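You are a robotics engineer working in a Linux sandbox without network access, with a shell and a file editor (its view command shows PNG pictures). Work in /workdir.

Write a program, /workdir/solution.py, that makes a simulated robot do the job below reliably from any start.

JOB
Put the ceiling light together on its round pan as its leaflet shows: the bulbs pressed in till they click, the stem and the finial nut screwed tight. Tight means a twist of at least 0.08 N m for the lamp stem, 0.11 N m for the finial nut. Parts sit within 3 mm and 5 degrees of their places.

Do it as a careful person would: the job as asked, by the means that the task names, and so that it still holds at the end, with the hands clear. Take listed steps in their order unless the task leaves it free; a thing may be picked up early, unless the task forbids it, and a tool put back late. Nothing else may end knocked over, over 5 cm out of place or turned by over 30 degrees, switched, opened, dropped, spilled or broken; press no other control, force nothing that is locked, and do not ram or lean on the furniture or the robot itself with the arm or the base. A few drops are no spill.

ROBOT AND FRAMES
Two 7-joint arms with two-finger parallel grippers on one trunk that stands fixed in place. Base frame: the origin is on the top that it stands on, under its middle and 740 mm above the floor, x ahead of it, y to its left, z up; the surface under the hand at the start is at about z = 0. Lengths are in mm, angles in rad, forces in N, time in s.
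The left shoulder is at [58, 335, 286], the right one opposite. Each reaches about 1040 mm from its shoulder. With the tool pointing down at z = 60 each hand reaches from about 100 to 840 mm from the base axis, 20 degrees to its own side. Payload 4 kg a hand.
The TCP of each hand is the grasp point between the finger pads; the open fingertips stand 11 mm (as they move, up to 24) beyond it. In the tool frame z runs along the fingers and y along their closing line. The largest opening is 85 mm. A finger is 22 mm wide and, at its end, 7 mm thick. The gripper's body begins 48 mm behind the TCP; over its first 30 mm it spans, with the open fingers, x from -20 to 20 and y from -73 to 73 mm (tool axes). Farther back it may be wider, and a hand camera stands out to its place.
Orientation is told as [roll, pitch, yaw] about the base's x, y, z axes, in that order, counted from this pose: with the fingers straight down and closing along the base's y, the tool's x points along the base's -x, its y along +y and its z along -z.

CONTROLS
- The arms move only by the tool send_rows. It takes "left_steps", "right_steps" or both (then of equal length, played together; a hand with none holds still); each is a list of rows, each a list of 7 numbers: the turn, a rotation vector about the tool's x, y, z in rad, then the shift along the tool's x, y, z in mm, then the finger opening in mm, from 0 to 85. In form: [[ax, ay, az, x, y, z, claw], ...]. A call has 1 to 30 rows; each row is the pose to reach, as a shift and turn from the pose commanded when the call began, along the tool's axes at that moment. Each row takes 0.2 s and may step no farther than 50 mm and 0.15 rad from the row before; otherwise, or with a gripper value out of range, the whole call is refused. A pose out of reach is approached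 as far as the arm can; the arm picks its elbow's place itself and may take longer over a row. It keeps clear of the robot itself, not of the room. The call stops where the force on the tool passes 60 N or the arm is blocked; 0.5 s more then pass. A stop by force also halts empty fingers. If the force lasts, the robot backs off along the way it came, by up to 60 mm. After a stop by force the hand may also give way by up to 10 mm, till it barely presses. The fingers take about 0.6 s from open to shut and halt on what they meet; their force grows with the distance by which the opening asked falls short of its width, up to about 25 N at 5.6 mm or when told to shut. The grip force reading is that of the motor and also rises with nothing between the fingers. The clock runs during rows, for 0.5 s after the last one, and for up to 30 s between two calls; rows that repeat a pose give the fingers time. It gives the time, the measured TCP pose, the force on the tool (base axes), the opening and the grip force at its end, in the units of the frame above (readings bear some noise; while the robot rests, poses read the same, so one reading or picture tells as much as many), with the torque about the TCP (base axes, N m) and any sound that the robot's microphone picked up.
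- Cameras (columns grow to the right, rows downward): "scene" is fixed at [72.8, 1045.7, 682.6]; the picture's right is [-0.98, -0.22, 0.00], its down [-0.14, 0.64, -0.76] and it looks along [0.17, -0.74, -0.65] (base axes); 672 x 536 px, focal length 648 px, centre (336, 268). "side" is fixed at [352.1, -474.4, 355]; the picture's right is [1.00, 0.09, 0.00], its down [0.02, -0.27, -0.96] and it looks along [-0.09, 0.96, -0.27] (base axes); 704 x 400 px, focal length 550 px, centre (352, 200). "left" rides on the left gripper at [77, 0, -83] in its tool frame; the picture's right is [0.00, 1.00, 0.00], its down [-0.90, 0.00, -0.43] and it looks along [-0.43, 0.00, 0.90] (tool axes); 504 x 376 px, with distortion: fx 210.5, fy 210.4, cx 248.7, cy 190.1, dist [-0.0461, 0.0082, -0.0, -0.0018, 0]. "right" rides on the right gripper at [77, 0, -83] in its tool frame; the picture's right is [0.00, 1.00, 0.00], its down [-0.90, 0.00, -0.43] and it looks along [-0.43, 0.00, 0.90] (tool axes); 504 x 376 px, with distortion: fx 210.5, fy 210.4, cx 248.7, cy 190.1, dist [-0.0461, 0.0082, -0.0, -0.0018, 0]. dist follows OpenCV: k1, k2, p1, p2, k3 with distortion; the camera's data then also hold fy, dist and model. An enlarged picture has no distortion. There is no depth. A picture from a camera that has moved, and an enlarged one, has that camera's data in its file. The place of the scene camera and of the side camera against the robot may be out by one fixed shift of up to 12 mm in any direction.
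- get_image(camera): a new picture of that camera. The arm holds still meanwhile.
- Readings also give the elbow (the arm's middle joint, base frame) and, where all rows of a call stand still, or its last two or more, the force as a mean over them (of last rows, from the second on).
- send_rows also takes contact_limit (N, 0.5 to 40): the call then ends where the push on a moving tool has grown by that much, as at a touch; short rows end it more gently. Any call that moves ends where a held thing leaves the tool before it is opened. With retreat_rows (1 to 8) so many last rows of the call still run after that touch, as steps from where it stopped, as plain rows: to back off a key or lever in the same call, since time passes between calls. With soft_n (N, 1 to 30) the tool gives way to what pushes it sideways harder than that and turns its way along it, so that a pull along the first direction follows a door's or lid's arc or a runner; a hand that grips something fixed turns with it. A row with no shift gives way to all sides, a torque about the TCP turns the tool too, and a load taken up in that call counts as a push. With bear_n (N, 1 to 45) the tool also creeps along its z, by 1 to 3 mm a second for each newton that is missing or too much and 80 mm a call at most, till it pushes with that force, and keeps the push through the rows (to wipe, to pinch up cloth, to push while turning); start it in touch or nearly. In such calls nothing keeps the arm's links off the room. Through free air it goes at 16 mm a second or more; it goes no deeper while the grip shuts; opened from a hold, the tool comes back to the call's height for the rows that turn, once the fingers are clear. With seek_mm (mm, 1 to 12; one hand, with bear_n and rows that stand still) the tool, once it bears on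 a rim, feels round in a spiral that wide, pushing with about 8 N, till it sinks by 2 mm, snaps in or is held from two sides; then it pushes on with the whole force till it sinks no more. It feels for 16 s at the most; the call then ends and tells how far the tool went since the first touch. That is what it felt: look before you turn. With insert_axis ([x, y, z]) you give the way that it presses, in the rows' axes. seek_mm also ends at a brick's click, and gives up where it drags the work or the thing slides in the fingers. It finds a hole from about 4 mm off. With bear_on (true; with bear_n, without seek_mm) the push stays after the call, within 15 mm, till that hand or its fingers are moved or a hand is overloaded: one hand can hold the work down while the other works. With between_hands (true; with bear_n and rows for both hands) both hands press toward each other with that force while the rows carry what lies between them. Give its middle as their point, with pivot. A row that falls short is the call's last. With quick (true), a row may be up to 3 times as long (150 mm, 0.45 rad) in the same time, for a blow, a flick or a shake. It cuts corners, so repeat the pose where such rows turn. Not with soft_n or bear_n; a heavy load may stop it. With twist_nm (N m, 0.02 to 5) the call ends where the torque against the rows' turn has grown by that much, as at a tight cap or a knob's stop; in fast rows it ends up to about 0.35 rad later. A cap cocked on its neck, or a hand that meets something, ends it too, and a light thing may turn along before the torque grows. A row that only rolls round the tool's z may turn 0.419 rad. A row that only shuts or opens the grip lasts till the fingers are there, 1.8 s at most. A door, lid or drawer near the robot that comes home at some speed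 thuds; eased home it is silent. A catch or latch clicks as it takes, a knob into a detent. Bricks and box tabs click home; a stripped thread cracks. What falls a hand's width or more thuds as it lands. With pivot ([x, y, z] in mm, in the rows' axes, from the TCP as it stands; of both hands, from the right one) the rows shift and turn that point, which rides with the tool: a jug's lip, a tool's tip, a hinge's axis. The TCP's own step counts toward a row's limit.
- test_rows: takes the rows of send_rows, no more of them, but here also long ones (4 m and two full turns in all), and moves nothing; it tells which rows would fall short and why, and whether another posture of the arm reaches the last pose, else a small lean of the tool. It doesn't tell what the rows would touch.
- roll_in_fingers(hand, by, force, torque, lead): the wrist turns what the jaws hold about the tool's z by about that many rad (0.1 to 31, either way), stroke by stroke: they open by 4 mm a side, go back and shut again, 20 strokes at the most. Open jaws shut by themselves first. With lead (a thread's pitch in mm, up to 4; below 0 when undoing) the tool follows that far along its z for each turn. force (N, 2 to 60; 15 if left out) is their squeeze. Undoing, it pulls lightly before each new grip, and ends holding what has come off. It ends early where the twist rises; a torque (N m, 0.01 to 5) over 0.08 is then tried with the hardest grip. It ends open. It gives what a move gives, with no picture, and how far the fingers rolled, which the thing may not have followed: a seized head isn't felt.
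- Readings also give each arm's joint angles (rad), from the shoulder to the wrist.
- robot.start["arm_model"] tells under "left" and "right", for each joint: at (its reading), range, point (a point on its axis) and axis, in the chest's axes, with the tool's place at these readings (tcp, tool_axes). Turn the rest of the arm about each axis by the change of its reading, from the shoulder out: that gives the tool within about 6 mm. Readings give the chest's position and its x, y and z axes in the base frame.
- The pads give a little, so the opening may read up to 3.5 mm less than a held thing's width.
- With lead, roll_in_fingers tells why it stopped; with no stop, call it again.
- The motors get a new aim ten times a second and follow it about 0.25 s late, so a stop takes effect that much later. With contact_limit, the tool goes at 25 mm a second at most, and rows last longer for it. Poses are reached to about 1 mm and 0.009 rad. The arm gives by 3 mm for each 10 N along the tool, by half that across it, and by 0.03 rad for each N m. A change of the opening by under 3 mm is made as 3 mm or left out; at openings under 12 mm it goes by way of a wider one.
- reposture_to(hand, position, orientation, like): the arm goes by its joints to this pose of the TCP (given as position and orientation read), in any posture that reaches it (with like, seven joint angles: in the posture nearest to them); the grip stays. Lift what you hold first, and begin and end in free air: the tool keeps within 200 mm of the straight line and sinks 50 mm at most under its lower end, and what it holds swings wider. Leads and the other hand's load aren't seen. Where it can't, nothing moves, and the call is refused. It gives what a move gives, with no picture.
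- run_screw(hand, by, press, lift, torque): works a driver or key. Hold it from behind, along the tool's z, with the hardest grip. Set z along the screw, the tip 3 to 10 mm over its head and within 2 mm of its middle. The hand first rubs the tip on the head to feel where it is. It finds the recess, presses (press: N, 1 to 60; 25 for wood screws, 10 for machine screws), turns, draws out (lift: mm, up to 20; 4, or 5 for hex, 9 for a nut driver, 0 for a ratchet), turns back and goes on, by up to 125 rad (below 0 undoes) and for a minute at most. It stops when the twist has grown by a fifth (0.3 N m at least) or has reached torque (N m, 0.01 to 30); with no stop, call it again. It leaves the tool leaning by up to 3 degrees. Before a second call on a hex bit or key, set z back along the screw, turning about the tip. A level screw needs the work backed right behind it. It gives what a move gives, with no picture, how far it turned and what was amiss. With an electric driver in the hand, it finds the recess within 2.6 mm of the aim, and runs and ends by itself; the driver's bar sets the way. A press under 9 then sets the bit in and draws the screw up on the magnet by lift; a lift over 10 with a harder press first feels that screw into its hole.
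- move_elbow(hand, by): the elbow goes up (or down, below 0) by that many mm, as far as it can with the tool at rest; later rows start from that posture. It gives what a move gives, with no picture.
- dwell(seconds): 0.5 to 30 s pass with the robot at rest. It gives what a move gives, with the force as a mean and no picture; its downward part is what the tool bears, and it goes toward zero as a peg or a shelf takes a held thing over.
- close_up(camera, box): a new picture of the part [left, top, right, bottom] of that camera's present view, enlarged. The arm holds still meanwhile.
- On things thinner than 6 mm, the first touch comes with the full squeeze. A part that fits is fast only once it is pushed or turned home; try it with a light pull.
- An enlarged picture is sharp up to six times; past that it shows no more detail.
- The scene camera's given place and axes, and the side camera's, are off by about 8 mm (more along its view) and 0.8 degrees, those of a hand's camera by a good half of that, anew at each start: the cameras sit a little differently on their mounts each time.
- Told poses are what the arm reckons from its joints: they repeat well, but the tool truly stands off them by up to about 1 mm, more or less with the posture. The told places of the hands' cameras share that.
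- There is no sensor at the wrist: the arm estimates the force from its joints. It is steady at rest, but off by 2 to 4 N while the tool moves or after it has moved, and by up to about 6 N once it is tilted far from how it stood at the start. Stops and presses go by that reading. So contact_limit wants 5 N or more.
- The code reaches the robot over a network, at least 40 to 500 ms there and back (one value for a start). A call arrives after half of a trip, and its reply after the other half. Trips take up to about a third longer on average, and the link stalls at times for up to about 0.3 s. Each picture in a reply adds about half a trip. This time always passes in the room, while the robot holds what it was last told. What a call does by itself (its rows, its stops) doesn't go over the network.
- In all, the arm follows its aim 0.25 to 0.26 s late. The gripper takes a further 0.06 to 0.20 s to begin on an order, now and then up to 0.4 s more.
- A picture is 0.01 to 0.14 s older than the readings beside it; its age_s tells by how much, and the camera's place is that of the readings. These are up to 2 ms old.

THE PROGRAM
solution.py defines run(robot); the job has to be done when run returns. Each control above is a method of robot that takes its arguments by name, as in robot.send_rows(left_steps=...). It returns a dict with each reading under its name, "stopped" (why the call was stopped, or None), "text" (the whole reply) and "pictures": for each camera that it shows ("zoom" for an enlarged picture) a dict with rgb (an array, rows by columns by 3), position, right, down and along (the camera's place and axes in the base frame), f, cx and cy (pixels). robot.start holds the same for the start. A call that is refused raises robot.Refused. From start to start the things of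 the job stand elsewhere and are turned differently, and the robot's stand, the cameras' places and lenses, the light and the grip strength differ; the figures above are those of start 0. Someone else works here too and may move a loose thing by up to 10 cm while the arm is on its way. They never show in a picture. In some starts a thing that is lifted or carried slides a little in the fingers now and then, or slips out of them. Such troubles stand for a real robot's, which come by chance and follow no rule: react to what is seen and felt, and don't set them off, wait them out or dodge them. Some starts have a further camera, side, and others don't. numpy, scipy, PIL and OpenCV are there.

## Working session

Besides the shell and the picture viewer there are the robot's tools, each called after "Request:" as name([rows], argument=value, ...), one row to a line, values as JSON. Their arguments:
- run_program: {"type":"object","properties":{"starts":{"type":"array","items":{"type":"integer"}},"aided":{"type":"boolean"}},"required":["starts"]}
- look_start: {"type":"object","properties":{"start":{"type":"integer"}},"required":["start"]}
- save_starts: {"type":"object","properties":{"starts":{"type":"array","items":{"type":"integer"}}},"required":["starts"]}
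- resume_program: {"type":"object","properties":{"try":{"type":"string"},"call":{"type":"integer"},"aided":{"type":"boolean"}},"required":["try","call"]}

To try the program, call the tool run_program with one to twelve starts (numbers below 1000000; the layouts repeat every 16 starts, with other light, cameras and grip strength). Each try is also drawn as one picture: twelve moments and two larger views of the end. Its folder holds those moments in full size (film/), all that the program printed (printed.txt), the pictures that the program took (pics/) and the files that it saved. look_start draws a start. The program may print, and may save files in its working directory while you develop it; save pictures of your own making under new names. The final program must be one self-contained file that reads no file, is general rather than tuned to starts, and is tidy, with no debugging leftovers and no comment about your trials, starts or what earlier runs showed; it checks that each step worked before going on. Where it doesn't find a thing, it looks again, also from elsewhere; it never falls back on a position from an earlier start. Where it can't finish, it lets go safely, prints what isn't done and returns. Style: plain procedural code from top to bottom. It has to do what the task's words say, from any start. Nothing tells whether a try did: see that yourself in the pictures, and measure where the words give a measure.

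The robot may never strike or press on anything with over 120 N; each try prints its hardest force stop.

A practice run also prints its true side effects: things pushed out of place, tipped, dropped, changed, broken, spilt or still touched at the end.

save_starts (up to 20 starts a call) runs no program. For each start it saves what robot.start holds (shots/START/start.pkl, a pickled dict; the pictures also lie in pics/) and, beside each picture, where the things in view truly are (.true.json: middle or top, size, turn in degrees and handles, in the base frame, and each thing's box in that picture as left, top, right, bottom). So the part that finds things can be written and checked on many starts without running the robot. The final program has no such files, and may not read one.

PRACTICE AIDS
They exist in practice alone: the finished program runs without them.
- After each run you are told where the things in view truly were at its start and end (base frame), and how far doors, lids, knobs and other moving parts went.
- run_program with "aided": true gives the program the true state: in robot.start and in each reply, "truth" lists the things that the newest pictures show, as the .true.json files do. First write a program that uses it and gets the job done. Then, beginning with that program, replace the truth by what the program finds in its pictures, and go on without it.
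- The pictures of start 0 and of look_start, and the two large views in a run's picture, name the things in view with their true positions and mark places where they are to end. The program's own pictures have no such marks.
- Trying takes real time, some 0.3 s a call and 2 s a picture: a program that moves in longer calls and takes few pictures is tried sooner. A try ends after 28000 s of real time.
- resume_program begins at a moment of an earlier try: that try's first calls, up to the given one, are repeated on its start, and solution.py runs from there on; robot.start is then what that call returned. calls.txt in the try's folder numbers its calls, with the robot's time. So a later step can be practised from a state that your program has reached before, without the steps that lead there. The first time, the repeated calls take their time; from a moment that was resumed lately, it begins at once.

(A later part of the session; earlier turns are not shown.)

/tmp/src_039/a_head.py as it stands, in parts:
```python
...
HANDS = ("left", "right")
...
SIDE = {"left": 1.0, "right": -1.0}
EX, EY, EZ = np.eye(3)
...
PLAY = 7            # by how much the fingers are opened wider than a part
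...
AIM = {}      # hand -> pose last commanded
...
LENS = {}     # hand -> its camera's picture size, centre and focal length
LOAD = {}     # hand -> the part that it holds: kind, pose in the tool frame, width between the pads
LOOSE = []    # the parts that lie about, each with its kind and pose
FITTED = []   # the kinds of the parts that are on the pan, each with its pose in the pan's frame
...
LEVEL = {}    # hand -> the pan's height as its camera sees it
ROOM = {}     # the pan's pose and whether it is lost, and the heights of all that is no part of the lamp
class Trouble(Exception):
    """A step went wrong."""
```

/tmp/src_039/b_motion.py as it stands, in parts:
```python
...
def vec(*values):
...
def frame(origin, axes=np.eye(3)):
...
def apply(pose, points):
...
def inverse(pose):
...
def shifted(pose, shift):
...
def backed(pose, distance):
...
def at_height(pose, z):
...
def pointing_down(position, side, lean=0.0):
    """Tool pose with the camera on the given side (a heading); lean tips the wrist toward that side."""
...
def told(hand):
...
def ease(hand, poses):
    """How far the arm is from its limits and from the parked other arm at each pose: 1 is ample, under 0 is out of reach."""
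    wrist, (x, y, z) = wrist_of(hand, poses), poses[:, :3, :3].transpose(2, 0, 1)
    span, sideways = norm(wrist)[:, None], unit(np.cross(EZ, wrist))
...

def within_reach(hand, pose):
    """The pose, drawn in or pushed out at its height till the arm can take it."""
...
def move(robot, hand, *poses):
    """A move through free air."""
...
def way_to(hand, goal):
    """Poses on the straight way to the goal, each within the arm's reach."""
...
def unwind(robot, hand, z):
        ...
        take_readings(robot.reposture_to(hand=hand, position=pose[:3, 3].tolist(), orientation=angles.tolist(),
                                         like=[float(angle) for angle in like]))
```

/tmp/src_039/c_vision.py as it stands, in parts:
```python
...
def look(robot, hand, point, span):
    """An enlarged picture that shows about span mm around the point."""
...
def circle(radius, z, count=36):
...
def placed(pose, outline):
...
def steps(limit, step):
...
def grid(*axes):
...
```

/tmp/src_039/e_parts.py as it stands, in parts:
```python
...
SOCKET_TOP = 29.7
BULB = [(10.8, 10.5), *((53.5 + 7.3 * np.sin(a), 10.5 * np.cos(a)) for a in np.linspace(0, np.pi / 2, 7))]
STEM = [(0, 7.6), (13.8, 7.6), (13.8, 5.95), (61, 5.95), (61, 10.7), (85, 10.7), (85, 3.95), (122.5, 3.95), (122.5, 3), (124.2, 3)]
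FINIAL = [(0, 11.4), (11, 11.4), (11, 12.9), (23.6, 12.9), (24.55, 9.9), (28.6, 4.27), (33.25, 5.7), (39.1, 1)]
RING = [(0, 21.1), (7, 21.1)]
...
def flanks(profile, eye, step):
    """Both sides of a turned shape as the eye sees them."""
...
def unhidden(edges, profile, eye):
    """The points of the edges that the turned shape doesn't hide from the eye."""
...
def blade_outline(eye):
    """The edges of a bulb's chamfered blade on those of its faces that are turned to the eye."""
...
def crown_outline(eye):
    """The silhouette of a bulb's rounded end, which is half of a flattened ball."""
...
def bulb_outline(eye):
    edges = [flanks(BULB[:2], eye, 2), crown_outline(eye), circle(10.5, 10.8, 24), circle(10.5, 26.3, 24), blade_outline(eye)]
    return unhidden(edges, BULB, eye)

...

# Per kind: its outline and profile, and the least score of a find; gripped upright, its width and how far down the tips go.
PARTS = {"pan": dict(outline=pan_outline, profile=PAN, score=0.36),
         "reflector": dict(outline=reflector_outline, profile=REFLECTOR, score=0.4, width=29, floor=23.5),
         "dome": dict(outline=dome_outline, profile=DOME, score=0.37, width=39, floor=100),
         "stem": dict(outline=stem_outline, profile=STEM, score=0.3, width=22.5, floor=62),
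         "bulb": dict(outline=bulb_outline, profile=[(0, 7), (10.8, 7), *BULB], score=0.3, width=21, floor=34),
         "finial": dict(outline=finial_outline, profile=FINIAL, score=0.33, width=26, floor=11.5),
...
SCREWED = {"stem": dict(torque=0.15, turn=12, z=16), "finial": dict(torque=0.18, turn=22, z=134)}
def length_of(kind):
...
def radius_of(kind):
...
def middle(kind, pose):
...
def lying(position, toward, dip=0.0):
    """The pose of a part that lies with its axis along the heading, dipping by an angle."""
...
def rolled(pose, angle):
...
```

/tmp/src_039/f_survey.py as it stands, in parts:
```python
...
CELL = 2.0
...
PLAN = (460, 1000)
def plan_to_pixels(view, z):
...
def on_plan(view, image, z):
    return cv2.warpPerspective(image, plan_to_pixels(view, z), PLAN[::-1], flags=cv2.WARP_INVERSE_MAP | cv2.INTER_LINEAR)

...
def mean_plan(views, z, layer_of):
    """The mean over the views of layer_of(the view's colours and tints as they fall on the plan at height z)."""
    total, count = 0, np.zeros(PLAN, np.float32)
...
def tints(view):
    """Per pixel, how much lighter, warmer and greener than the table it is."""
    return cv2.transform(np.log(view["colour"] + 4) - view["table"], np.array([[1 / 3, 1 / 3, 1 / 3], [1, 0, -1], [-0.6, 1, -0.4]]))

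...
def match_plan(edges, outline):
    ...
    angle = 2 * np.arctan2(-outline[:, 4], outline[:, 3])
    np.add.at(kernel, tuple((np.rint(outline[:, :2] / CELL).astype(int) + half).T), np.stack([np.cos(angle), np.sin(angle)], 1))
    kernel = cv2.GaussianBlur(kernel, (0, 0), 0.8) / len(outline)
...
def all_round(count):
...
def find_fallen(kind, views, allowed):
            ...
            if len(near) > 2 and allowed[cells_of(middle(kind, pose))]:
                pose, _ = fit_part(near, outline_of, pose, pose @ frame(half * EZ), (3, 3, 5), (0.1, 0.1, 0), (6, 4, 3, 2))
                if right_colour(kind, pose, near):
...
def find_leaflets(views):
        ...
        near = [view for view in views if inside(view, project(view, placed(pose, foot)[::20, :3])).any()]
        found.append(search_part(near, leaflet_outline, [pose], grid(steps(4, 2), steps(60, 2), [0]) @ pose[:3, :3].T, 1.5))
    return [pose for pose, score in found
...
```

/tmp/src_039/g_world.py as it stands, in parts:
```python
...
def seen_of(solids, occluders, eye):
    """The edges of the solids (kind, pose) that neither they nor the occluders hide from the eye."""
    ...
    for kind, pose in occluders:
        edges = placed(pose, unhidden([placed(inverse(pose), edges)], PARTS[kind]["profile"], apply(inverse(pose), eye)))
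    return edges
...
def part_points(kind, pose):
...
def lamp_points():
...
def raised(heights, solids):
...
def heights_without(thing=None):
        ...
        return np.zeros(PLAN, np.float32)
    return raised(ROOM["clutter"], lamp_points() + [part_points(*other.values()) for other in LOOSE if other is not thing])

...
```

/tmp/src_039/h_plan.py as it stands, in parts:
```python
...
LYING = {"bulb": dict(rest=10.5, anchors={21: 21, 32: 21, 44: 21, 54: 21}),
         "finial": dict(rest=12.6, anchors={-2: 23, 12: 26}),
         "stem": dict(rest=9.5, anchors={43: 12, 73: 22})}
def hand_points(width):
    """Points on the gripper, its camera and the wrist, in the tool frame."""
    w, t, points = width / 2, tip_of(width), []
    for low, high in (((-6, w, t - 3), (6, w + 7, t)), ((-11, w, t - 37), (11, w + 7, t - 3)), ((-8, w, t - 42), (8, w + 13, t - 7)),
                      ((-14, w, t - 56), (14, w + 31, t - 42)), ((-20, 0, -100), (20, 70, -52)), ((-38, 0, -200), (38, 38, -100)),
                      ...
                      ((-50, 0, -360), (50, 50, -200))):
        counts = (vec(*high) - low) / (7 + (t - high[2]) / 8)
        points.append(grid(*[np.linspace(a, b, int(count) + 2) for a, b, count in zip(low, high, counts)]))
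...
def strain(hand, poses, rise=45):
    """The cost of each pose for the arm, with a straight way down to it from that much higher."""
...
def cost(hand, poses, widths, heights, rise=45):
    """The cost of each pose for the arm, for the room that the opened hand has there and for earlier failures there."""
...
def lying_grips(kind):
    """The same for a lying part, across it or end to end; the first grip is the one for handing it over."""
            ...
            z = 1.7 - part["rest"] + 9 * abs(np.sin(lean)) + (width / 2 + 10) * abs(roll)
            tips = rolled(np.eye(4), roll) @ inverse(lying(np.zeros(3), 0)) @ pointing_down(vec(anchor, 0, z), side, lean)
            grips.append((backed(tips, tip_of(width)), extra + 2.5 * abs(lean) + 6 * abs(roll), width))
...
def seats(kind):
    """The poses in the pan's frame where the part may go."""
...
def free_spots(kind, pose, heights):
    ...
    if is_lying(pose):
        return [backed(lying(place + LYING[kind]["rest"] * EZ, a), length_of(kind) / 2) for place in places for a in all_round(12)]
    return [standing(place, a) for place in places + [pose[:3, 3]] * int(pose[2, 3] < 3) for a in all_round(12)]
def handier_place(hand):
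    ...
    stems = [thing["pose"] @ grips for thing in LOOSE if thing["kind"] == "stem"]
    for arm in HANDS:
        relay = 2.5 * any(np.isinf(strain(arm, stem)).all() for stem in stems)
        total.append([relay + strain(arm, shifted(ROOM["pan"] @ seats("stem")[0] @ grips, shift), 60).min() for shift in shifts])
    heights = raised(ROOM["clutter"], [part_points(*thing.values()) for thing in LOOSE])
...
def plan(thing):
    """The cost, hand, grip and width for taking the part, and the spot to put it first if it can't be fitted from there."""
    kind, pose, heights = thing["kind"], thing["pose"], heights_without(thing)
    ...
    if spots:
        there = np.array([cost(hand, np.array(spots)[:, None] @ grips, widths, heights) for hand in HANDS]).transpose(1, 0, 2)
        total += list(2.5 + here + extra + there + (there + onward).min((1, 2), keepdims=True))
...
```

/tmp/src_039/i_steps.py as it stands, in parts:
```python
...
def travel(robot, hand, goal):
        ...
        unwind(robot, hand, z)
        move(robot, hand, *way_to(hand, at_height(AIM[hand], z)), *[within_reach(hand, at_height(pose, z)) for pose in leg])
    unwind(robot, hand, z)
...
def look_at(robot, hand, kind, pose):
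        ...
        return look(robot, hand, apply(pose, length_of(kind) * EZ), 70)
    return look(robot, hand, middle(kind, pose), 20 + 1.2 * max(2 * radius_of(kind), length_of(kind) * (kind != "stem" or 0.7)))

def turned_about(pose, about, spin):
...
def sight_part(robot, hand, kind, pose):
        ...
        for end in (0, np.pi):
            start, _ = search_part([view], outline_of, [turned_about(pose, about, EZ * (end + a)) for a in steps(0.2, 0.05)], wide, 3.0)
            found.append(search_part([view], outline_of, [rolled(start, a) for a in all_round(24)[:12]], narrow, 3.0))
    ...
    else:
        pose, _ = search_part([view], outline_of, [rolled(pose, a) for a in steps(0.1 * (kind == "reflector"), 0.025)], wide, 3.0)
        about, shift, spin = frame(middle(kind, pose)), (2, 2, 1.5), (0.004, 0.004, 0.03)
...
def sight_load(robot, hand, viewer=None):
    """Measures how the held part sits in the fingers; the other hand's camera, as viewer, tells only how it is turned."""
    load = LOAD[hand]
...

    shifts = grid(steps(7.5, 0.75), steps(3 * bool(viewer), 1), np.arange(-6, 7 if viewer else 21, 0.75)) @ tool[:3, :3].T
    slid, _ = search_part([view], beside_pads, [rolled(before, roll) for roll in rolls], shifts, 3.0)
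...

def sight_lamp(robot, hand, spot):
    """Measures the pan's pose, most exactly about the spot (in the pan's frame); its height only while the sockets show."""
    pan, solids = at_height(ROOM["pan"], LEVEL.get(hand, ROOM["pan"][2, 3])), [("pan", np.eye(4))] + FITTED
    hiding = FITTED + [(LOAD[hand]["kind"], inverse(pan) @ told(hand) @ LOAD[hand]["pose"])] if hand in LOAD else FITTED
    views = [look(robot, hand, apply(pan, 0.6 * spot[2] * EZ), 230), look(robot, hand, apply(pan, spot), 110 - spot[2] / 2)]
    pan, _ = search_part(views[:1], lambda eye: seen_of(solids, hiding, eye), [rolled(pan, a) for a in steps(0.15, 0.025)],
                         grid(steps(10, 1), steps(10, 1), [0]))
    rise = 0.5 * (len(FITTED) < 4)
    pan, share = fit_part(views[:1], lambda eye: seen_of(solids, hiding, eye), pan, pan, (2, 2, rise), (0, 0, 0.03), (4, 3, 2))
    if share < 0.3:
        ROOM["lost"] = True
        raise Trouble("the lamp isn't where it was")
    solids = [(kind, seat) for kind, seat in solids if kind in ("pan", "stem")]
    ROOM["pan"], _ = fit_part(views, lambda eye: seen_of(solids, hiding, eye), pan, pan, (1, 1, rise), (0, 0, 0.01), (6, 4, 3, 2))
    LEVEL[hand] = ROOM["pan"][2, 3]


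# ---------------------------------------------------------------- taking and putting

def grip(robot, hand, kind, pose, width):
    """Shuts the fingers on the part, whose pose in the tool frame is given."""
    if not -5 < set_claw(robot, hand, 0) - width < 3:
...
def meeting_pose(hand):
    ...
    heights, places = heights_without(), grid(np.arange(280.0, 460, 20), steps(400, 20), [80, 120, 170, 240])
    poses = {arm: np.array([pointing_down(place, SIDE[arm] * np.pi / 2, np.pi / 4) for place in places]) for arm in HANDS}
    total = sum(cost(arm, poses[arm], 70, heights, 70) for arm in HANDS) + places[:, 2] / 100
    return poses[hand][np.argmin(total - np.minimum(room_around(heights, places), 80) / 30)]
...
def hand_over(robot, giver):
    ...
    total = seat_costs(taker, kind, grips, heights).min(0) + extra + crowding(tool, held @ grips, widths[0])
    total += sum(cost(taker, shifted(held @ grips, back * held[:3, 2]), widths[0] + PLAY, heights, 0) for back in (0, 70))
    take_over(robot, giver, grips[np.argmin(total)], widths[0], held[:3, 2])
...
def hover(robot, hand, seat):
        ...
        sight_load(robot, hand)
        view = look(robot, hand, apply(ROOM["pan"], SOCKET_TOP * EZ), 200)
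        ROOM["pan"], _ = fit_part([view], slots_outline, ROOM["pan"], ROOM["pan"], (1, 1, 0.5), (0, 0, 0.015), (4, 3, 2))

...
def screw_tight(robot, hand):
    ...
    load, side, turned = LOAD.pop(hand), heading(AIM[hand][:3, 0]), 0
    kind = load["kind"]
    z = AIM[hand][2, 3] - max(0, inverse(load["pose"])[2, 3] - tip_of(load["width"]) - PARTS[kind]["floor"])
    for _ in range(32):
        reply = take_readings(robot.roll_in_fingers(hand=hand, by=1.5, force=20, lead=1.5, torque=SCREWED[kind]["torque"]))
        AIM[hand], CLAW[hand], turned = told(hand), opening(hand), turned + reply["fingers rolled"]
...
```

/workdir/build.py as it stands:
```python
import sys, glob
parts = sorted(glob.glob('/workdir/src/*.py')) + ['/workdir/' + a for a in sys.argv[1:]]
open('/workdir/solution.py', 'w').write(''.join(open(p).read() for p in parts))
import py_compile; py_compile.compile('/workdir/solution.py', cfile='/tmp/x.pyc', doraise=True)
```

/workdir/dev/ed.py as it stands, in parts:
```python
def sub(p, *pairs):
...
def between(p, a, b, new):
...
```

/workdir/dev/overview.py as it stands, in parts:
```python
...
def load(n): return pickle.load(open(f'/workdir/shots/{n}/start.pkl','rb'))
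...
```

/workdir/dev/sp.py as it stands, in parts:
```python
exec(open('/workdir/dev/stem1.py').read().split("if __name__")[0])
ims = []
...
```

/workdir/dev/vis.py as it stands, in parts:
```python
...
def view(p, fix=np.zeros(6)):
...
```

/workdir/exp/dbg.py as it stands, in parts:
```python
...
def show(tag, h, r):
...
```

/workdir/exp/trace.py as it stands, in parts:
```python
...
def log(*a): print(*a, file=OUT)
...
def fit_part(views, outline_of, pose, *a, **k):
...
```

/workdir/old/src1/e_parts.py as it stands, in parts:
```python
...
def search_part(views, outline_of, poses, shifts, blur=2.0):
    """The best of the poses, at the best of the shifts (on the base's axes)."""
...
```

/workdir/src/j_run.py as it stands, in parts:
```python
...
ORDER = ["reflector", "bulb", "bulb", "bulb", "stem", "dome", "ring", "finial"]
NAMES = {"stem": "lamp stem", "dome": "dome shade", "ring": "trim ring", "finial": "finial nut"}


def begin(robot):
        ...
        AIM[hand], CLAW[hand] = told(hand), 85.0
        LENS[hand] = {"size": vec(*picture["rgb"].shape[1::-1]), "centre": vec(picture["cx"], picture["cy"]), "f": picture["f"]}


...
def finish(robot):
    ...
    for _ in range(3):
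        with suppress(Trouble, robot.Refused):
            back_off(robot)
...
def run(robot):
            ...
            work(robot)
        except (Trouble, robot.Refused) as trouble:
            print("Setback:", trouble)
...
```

```bash
cd /workdir && cat > /tmp/tidy.py <<'E'
import sys; sys.path.insert(0, '/workdir/dev')
from ed import *
sub('src/b_motion.py',
'''    """How far the arm is from its limits and from the parked other arm at each pose: 1 is ample, under 0 is out of reach."""''',
'''    """Per pose, how far the arm is from its limits and from the parked other arm: 1 is ample, under 0 too little."""''',
'''                                         like=[float(angle) for angle in like]))
''', '''                                         like=[float(angle) for angle in like]))

''')
sub('src/e_parts.py',
'''(85, 3.95), (122.5, 3.95), (122.5, 3), (124.2, 3)]''', '''(85, 3.95), (122.5, 3.95),
        (122.5, 3), (124.2, 3)]''',
'''    edges = [flanks(BULB[:2], eye, 2), crown_outline(eye), circle(10.5, 10.8, 24), circle(10.5, 26.3, 24), blade_outline(eye)]
    return unhidden(edges, BULB, eye)''',
'''    rims = [circle(10.5, 10.8, 24), circle(10.5, 26.3, 24)]
    return unhidden([flanks(BULB[:2], eye, 2), crown_outline(eye), *rims, blade_outline(eye)], BULB, eye)''',
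'''# Per kind: its outline and profile, and the least score of a find; gripped upright, its width and how far down the tips go.''',
'''# Per kind: its outline, its profile and the least score of a find; for an upright grip, its width and the tips' height.''')
sub('src/f_survey.py',
'''    return cv2.warpPerspective(image, plan_to_pixels(view, z), PLAN[::-1], flags=cv2.WARP_INVERSE_MAP | cv2.INTER_LINEAR)''',
'''    flags = cv2.WARP_INVERSE_MAP | cv2.INTER_LINEAR
    return cv2.warpPerspective(image, plan_to_pixels(view, z), PLAN[::-1], flags=flags)''',
'''    return cv2.transform(np.log(view["colour"] + 4) - view["table"], np.array([[1 / 3, 1 / 3, 1 / 3], [1, 0, -1], [-0.6, 1, -0.4]]))''',
'''    mixes = np.array([[1 / 3, 1 / 3, 1 / 3], [1, 0, -1], [-0.6, 1, -0.4]])
    return cv2.transform(np.log(view["colour"] + 4) - view["table"], mixes)''',
'''    np.add.at(kernel, tuple((np.rint(outline[:, :2] / CELL).astype(int) + half).T), np.stack([np.cos(angle), np.sin(angle)], 1))''',
'''    cells = np.rint(outline[:, :2] / CELL).astype(int) + half
    np.add.at(kernel, tuple(cells.T), np.stack([np.cos(angle), np.sin(angle)], 1))''',
'''                pose, _ = fit_part(near, outline_of, pose, pose @ frame(half * EZ), (3, 3, 5), (0.1, 0.1, 0), (6, 4, 3, 2))''',
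'''                about = pose @ frame(half * EZ)
                pose, _ = fit_part(near, outline_of, pose, about, (3, 3, 5), (0.1, 0.1, 0), (6, 4, 3, 2))''',
'''        found.append(search_part(near, leaflet_outline, [pose], grid(steps(4, 2), steps(60, 2), [0]) @ pose[:3, :3].T, 1.5))''',
'''        shifts = grid(steps(4, 2), steps(60, 2), [0]) @ pose[:3, :3].T
        found.append(search_part(near, leaflet_outline, [pose], shifts, 1.5))''',
'''    """The mean over the views of layer_of(the view's colours and tints as they fall on the plan at height z)."""''',
'''    """The mean of the views' layers on the plan, each where the view shows the plane at height z."""''')
sub('src/g_world.py',
'''        edges = placed(pose, unhidden([placed(inverse(pose), edges)], PARTS[kind]["profile"], apply(inverse(pose), eye)))''',
'''        back = inverse(pose)
        edges = placed(pose, unhidden([placed(back, edges)], PARTS[kind]["profile"], apply(back, eye)))''',
'''    return raised(ROOM["clutter"], lamp_points() + [part_points(*other.values()) for other in LOOSE if other is not thing])''',
'''    others = [part_points(*other.values()) for other in LOOSE if other is not thing]
    return raised(ROOM["clutter"], lamp_points() + others)''')
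between('src/h_plan.py', '    for low, high in (((-6, w, t - 3)', '        counts =',
'''    fingers = [((-6, w, t - 3), (6, w + 7, t)), ((-11, w, t - 37), (11, w + 7, t - 3)),
               ((-8, w, t - 42), (8, w + 13, t - 7)), ((-14, w, t - 56), (14, w + 31, t - 42))]
    body = [((-20, 0, -100), (20, 70, -52)), ((-38, 0, -200), (38, 38, -100)), ((-57, 0, -122), (-32, 15, -84)),
            ((62, 0, -116), (98, 15, -84)), ((35, 0, -175), (78, 48, -135)), ((-50, 0, -360), (50, 50, -200))]
    for low, high in fingers + body:
''')
sub('src/h_plan.py',
'''            tips = rolled(np.eye(4), roll) @ inverse(lying(np.zeros(3), 0)) @ pointing_down(vec(anchor, 0, z), side, lean)''',
'''            tips = inverse(rolled(lying(np.zeros(3), 0), -roll)) @ pointing_down(vec(anchor, 0, z), side, lean)''',
'''        return [backed(lying(place + LYING[kind]["rest"] * EZ, a), length_of(kind) / 2) for place in places for a in all_round(12)]''',
'''        middles = [lying(place + LYING[kind]["rest"] * EZ, a) for place in places for a in all_round(12)]
        return [backed(spot, length_of(kind) / 2) for spot in middles]''',
'''    for arm in HANDS:
        relay = 2.5 * any(np.isinf(strain(arm, stem)).all() for stem in stems)
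        total.append([relay + strain(arm, shifted(ROOM["pan"] @ seats("stem")[0] @ grips, shift), 60).min() for shift in shifts])''',
'''    plumb = ROOM["pan"] @ seats("stem")[0] @ grips
    for arm in HANDS:
        relay = 2.5 * any(np.isinf(strain(arm, stem)).all() for stem in stems)
        total.append([relay + strain(arm, shifted(plumb, shift), 60).min() for shift in shifts])''',
'''    """The cost, hand, grip and width for taking the part, and the spot to put it first if it can't be fitted from there."""''',
'''    """The cost, hand, grip and width for taking the part, and a spot to put it first if that makes the job easier."""''',
'''        there = np.array([cost(hand, np.array(spots)[:, None] @ grips, widths, heights) for hand in HANDS]).transpose(1, 0, 2)''',
'''        there = np.stack([cost(hand, np.array(spots)[:, None] @ grips, widths, heights) for hand in HANDS], 1)''')
sub('src/i_steps.py',
'''        move(robot, hand, *way_to(hand, at_height(AIM[hand], z)), *[within_reach(hand, at_height(pose, z)) for pose in leg])''',
'''        onward = [within_reach(hand, at_height(pose, z)) for pose in leg]
        move(robot, hand, *way_to(hand, at_height(AIM[hand], z)), *onward)''',
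'''    return look(robot, hand, middle(kind, pose), 20 + 1.2 * max(2 * radius_of(kind), length_of(kind) * (kind != "stem" or 0.7)))''',
'''    size = max(2 * radius_of(kind), length_of(kind) * (0.7 if kind == "stem" else 1))
    return look(robot, hand, middle(kind, pose), 20 + 1.2 * size)''',
'''            start, _ = search_part([view], outline_of, [turned_about(pose, about, EZ * (end + a)) for a in steps(0.2, 0.05)], wide, 3.0)''',
'''            turns = [turned_about(pose, about, EZ * (end + a)) for a in steps(0.2, 0.05)]
            start, _ = search_part([view], outline_of, turns, wide, 3.0)''',
'''        pose, _ = search_part([view], outline_of, [rolled(pose, a) for a in steps(0.1 * (kind == "reflector"), 0.025)], wide, 3.0)''',
'''        turns = [rolled(pose, a) for a in steps(0.1 * (kind == "reflector"), 0.025)]
        pose, _ = search_part([view], outline_of, turns, wide, 3.0)''',
'''    """Measures how the held part sits in the fingers; the other hand's camera, as viewer, tells only how it is turned."""''',
'''    """Measures how the held part sits in the fingers; the other hand, as viewer, tells only how it is turned."""''',
'''    shifts = grid(steps(7.5, 0.75), steps(3 * bool(viewer), 1), np.arange(-6, 7 if viewer else 21, 0.75)) @ tool[:3, :3].T''',
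'''    sideways, deepest = (3, 7) if viewer else (0, 21)
    shifts = grid(steps(7.5, 0.75), steps(sideways, 1), np.arange(-6, deepest, 0.75)) @ tool[:3, :3].T''',
'''    poses = {arm: np.array([pointing_down(place, SIDE[arm] * np.pi / 2, np.pi / 4) for place in places]) for arm in HANDS}''',
'''    poses = {arm: np.array([pointing_down(place, SIDE[arm] * np.pi / 2, np.pi / 4) for place in places])
             for arm in HANDS}''',
'''    total += sum(cost(taker, shifted(held @ grips, back * held[:3, 2]), widths[0] + PLAY, heights, 0) for back in (0, 70))''',
'''    for back in (0, 70):
        total += cost(taker, shifted(held @ grips, back * held[:3, 2]), widths[0] + PLAY, heights, 0)''',
'''        view = look(robot, hand, apply(ROOM["pan"], SOCKET_TOP * EZ), 200)
        ROOM["pan"], _ = fit_part([view], slots_outline, ROOM["pan"], ROOM["pan"], (1, 1, 0.5), (0, 0, 0.015), (4, 3, 2))''',
'''        view, pan = look(robot, hand, apply(ROOM["pan"], SOCKET_TOP * EZ), 200), ROOM["pan"]
        ROOM["pan"], _ = fit_part([view], slots_outline, pan, pan, (1, 1, 0.5), (0, 0, 0.015), (4, 3, 2))''',
'''    kind = load["kind"]
    z = AIM[hand][2, 3] - max(''', '''    kind, torque = load["kind"], SCREWED[load["kind"]]["torque"]
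    z = AIM[hand][2, 3] - max(''',
'''lead=1.5, torque=SCREWED[kind]["torque"]))''', '''lead=1.5, torque=torque))''')
between('src/i_steps.py', 'def sight_lamp(', '    LEVEL[hand] = ',
'''def sight_lamp(robot, hand, spot):
    """Measures the pan's pose, most exactly about the spot (in the pan's frame); its height while the sockets show."""
    pan, solids = at_height(ROOM["pan"], LEVEL.get(hand, ROOM["pan"][2, 3])), [("pan", np.eye(4))] + FITTED
    held = [(LOAD[hand]["kind"], inverse(pan) @ told(hand) @ LOAD[hand]["pose"])] if hand in LOAD else []
    wide = look(robot, hand, apply(pan, 0.6 * spot[2] * EZ), 230)
    close = look(robot, hand, apply(pan, spot), 110 - spot[2] / 2)

    def whole(eye):
        return seen_of(solids, FITTED + held, eye)

    def firm(eye):
        return seen_of([(kind, seat) for kind, seat in solids if kind in ("pan", "stem")], FITTED + held, eye)

    turns, rise = [rolled(pan, a) for a in steps(0.15, 0.025)], 0.5 * (len(FITTED) < 4)
    pan, _ = search_part([wide], whole, turns, grid(steps(10, 1), steps(10, 1), [0]))
    pan, share = fit_part([wide], whole, pan, pan, (2, 2, rise), (0, 0, 0.03), (4, 3, 2))
    if share < 0.3:
        ROOM["lost"] = True
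        raise Trouble("the lamp isn't where it was")
    ROOM["pan"], _ = fit_part([wide, close], firm, pan, pan, (1, 1, rise), (0, 0, 0.01), (6, 4, 3, 2))
''')
sub('src/j_run.py',
'''        LENS[hand] = {"size": vec(*picture["rgb"].shape[1::-1]), "centre": vec(picture["cx"], picture["cy"]), "f": picture["f"]}''',
'''        LENS[hand] = {"size": vec(*picture["rgb"].shape[1::-1]), "centre": vec(picture["cx"], picture["cy"]),
                      "f": picture["f"]}''',
'''        except (Trouble, robot.Refused) as trouble:''', '''        except (*FAULTS, robot.Refused) as trouble:''',
'''        with suppress(Trouble, robot.Refused):''', '''        with suppress(*FAULTS, robot.Refused):''',
'''"finial": "finial nut"}
''', '''"finial": "finial nut"}
FAULTS = (Trouble, ValueError, LookupError)    # a step went wrong, or a picture or a reading made no sense
''')
E
python3 /tmp/tidy.py && python3 build.py && awk 'length>120 {print FILENAME":"FNR":"$0}' src/*.py
cat /tmp/src_039/*.py > /tmp/oldsol.py
python3 - <<'E'
import sys, numpy as np
sys.path[:0]=['/tmp','/workdir']
import oldsol as o, solution as n
for k in ('bulb','finial','stem'):
    for a,b in zip(o.lying_grips(k), n.lying_grips(k)): print(k, abs(a-b).max())
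print(abs(o.hand_points(30)-n.hand_points(30)).max())
e=np.array([30.,50,80]); print(abs(o.bulb_outline(e)-n.bulb_outline(e)).max())
E
cat exp/trace.py | head -90
```

```text
bulb 1.1102230246251565e-16
bulb 0.0
bulb 0.0
finial 7.105427357601002e-15
finial 0.0
finial 0.0
stem 3.552713678800501e-15
stem 0.0
stem 0
0.0
0.0


# ======== tracing for practice runs
import pickle, time, traceback, copy
OUT = open('log.txt', 'a', buffering=1); STREAM = open('log.pks', 'wb'); NFIT = [0]; CALLS = [0]; DEPTH = []; T0 = time.time()
def log(*a): print(*a, file=OUT)
def keep(*a): pickle.dump(a, STREAM); STREAM.flush()
def P(pose): return f"{np.round(pose[:3, 3], 1).tolist()} {np.round(np.degrees(rotvec(pose[:3, :3])), 1).tolist()}"
class Spy:
    def __init__(self, robot): self.robot = robot; self.start = robot.start
    def __getattr__(self, name):
        fn = getattr(self.robot, name)
        if not callable(fn) or name == 'Refused': return fn
        def call(**kw):
            CALLS[0] += 1
            if CALLS[0] > 2000 or time.time() - T0 > 5400: raise RuntimeError('watchdog')
            try: r = fn(**kw)
            except self.robot.Refused as e: log(f'!! REFUSED #{CALLS[0]} {name}: {e}'); raise
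            if name != 'close_up':
                h = kw.get('hand') or ('left' if 'left_steps' in kw else 'right')
                extra = {k: v for k, v in r.items() if not k.startswith(('left_', 'right_', 'left joints', 'right joints', 'chest', 'truth', 'pictures', 'text', 'stopped')) and k != 't'}
                opt = {k: v for k, v in kw.items() if k in ('contact_limit', 'bear_n', 'seek_mm')}
                log(f"   #{CALLS[0]} {r['t']} {name[:4]}{opt or ''} {h[0]} {r[h + '_position']} {np.round(r[h + '_orientation'], 2).tolist()} w{r[h + '_width']} F{r[h + '_ft_force']} q3 {r[h + '_joint angles'][2]:.1f} q7 {r[h + '_joint angles'][6]:.1f}", (r['stopped'] or '').replace('; the commanded pose now lies on the row\'s line, as far along as the tool got', '').replace('the force on the tool changed by as much as was asked', 'touch'), extra or '')
            return r
        return call
_as_view = as_view
def as_view(picture, hand): return dict(_as_view(picture, hand), picture=picture, call=CALLS[0])
_fit_part = fit_part
def fit_part(views, outline_of, pose, *a, **k):
    out, share = _fit_part(views, outline_of, pose, *a, **k)
    if DEPTH and DEPTH[-1] in ('sight_part', 'sight_load', 'sight_lamp', 'hand_over', 'hand_back', 'hover'):
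        name = f"f{views[-1]['call']:03d}_{NFIT[0]:03d}_{DEPTH[-1]}"; v = views[-1]
        im = np.ascontiguousarray(v['picture']['rgb'].copy())
        for u in project(v, seen_outline(outline_of, out, v)[:, :3]):
            if abs(u).max() < 5000: cv2.circle(im, tuple(np.round(u).astype(int)), 1, (255, 0, 0), -1)
        cv2.imwrite(name + '.jpg', im[..., ::-1])
        NFIT[0] += 1; keep('fits', dict(name=name, pics=[v['picture'] for v in views], hand=v['hand'], mount=MOUNT[v['hand']], start=pose, pose=out, share=share, tools={h: told(h) for h in HANDS}, load=copy.deepcopy(LOAD), fitted=list(FITTED), pan=ROOM['pan']))
        log(f"      fit {name} share {share:.2f} {P(out)} moved {np.round(out[:3, 3] - pose[:3, 3], 1).tolist()}")
    return out, share
def state(): return copy.deepcopy(dict(AIM=AIM, CLAW=CLAW, MOUNT=MOUNT, LENS=LENS, LOAD=LOAD, LOOSE=LOOSE, MISSED=MISSED, LAST=LAST, LEVEL=LEVEL, FITTED=FITTED, ROOM=ROOM))
def traced_call(name):
    fn = globals()[name]
    def call(*a, **k):
        words = [x for x in a if isinstance(x, str)]
        if name in ('pick', 'hand_over', 'fit_load', 'put_down', 'take_stock', 'hand_back'): log(f"== {name} {words} after call {CALLS[0]}"); keep('states', CALLS[0], state())
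        DEPTH.append(name); t0 = time.process_time()
        try: out = fn(*a, **k)
        except Trouble as e:
            if not getattr(e, 'told', 0): log(f"!! TROUBLE in {name}: {e}"); e.told = 1
            raise
        finally: DEPTH.pop()
        if name == 'plan': log(f"   plan {a[0]['kind']} {P(a[0]['pose'])}: cost {out[0]:.2f} {out[1]} width {out[3]} spot {None if out[4] is None else np.round(out[4][:2, 3])}")
        if name == 'measure_mount': log('   mount', words, out, P(inverse(CAMERA) @ MOUNT.get(a[0], CAMERA)))
        if name == 'map_table': log('   MAP pan', P(ROOM['pan']), *[f"\n      {t['kind']} {np.round(middle(*t.values()), 1).tolist()}" for t in LOOSE])
        if name == 'sight_load': log('      rel', P(LOAD[a[1]]['pose']))
        if name == 'survey':
            keep('surveys', [dict(pic=v['picture'], hand=v['hand'], mount=MOUNT[v['hand']]) for v in out])
        return out
    globals()[name] = call
TIME_LIMIT = 2800
_lower = lower
def lower(robot, hand, *a):
    out = _lower(robot, hand, *a); log(f"   high {LOAD[hand]['kind']} {out:.1f}")
    return out
for _n in ('pick', 'hand_over', 'fit_load', 'put_down', 'plan', 'measure_mount', 'map_table', 'sight_part', 'sight_load', 'sight_lamp', 'set_on_lamp', 'survey', 'take_stock', 'find_pan', 'hover', 'hand_back', 'check_seated', 'screw_tight'):
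    if _n in globals(): traced_call(_n)
_run = run
def run(robot):
    try: _run(Spy(robot))
    except Exception: log(traceback.format_exc()); print('CRASH', traceback.format_exc()[-300:])
    finally: import resource; log('maxrss', resource.getrusage(resource.RUSAGE_SELF).ru_maxrss >> 10, 'cpu', round(time.process_time()), 'real', round(time.time() - T0))
```

```bash
cd /workdir && python3 build.py && grep -c "tracing" solution.py
```

```text
0
```

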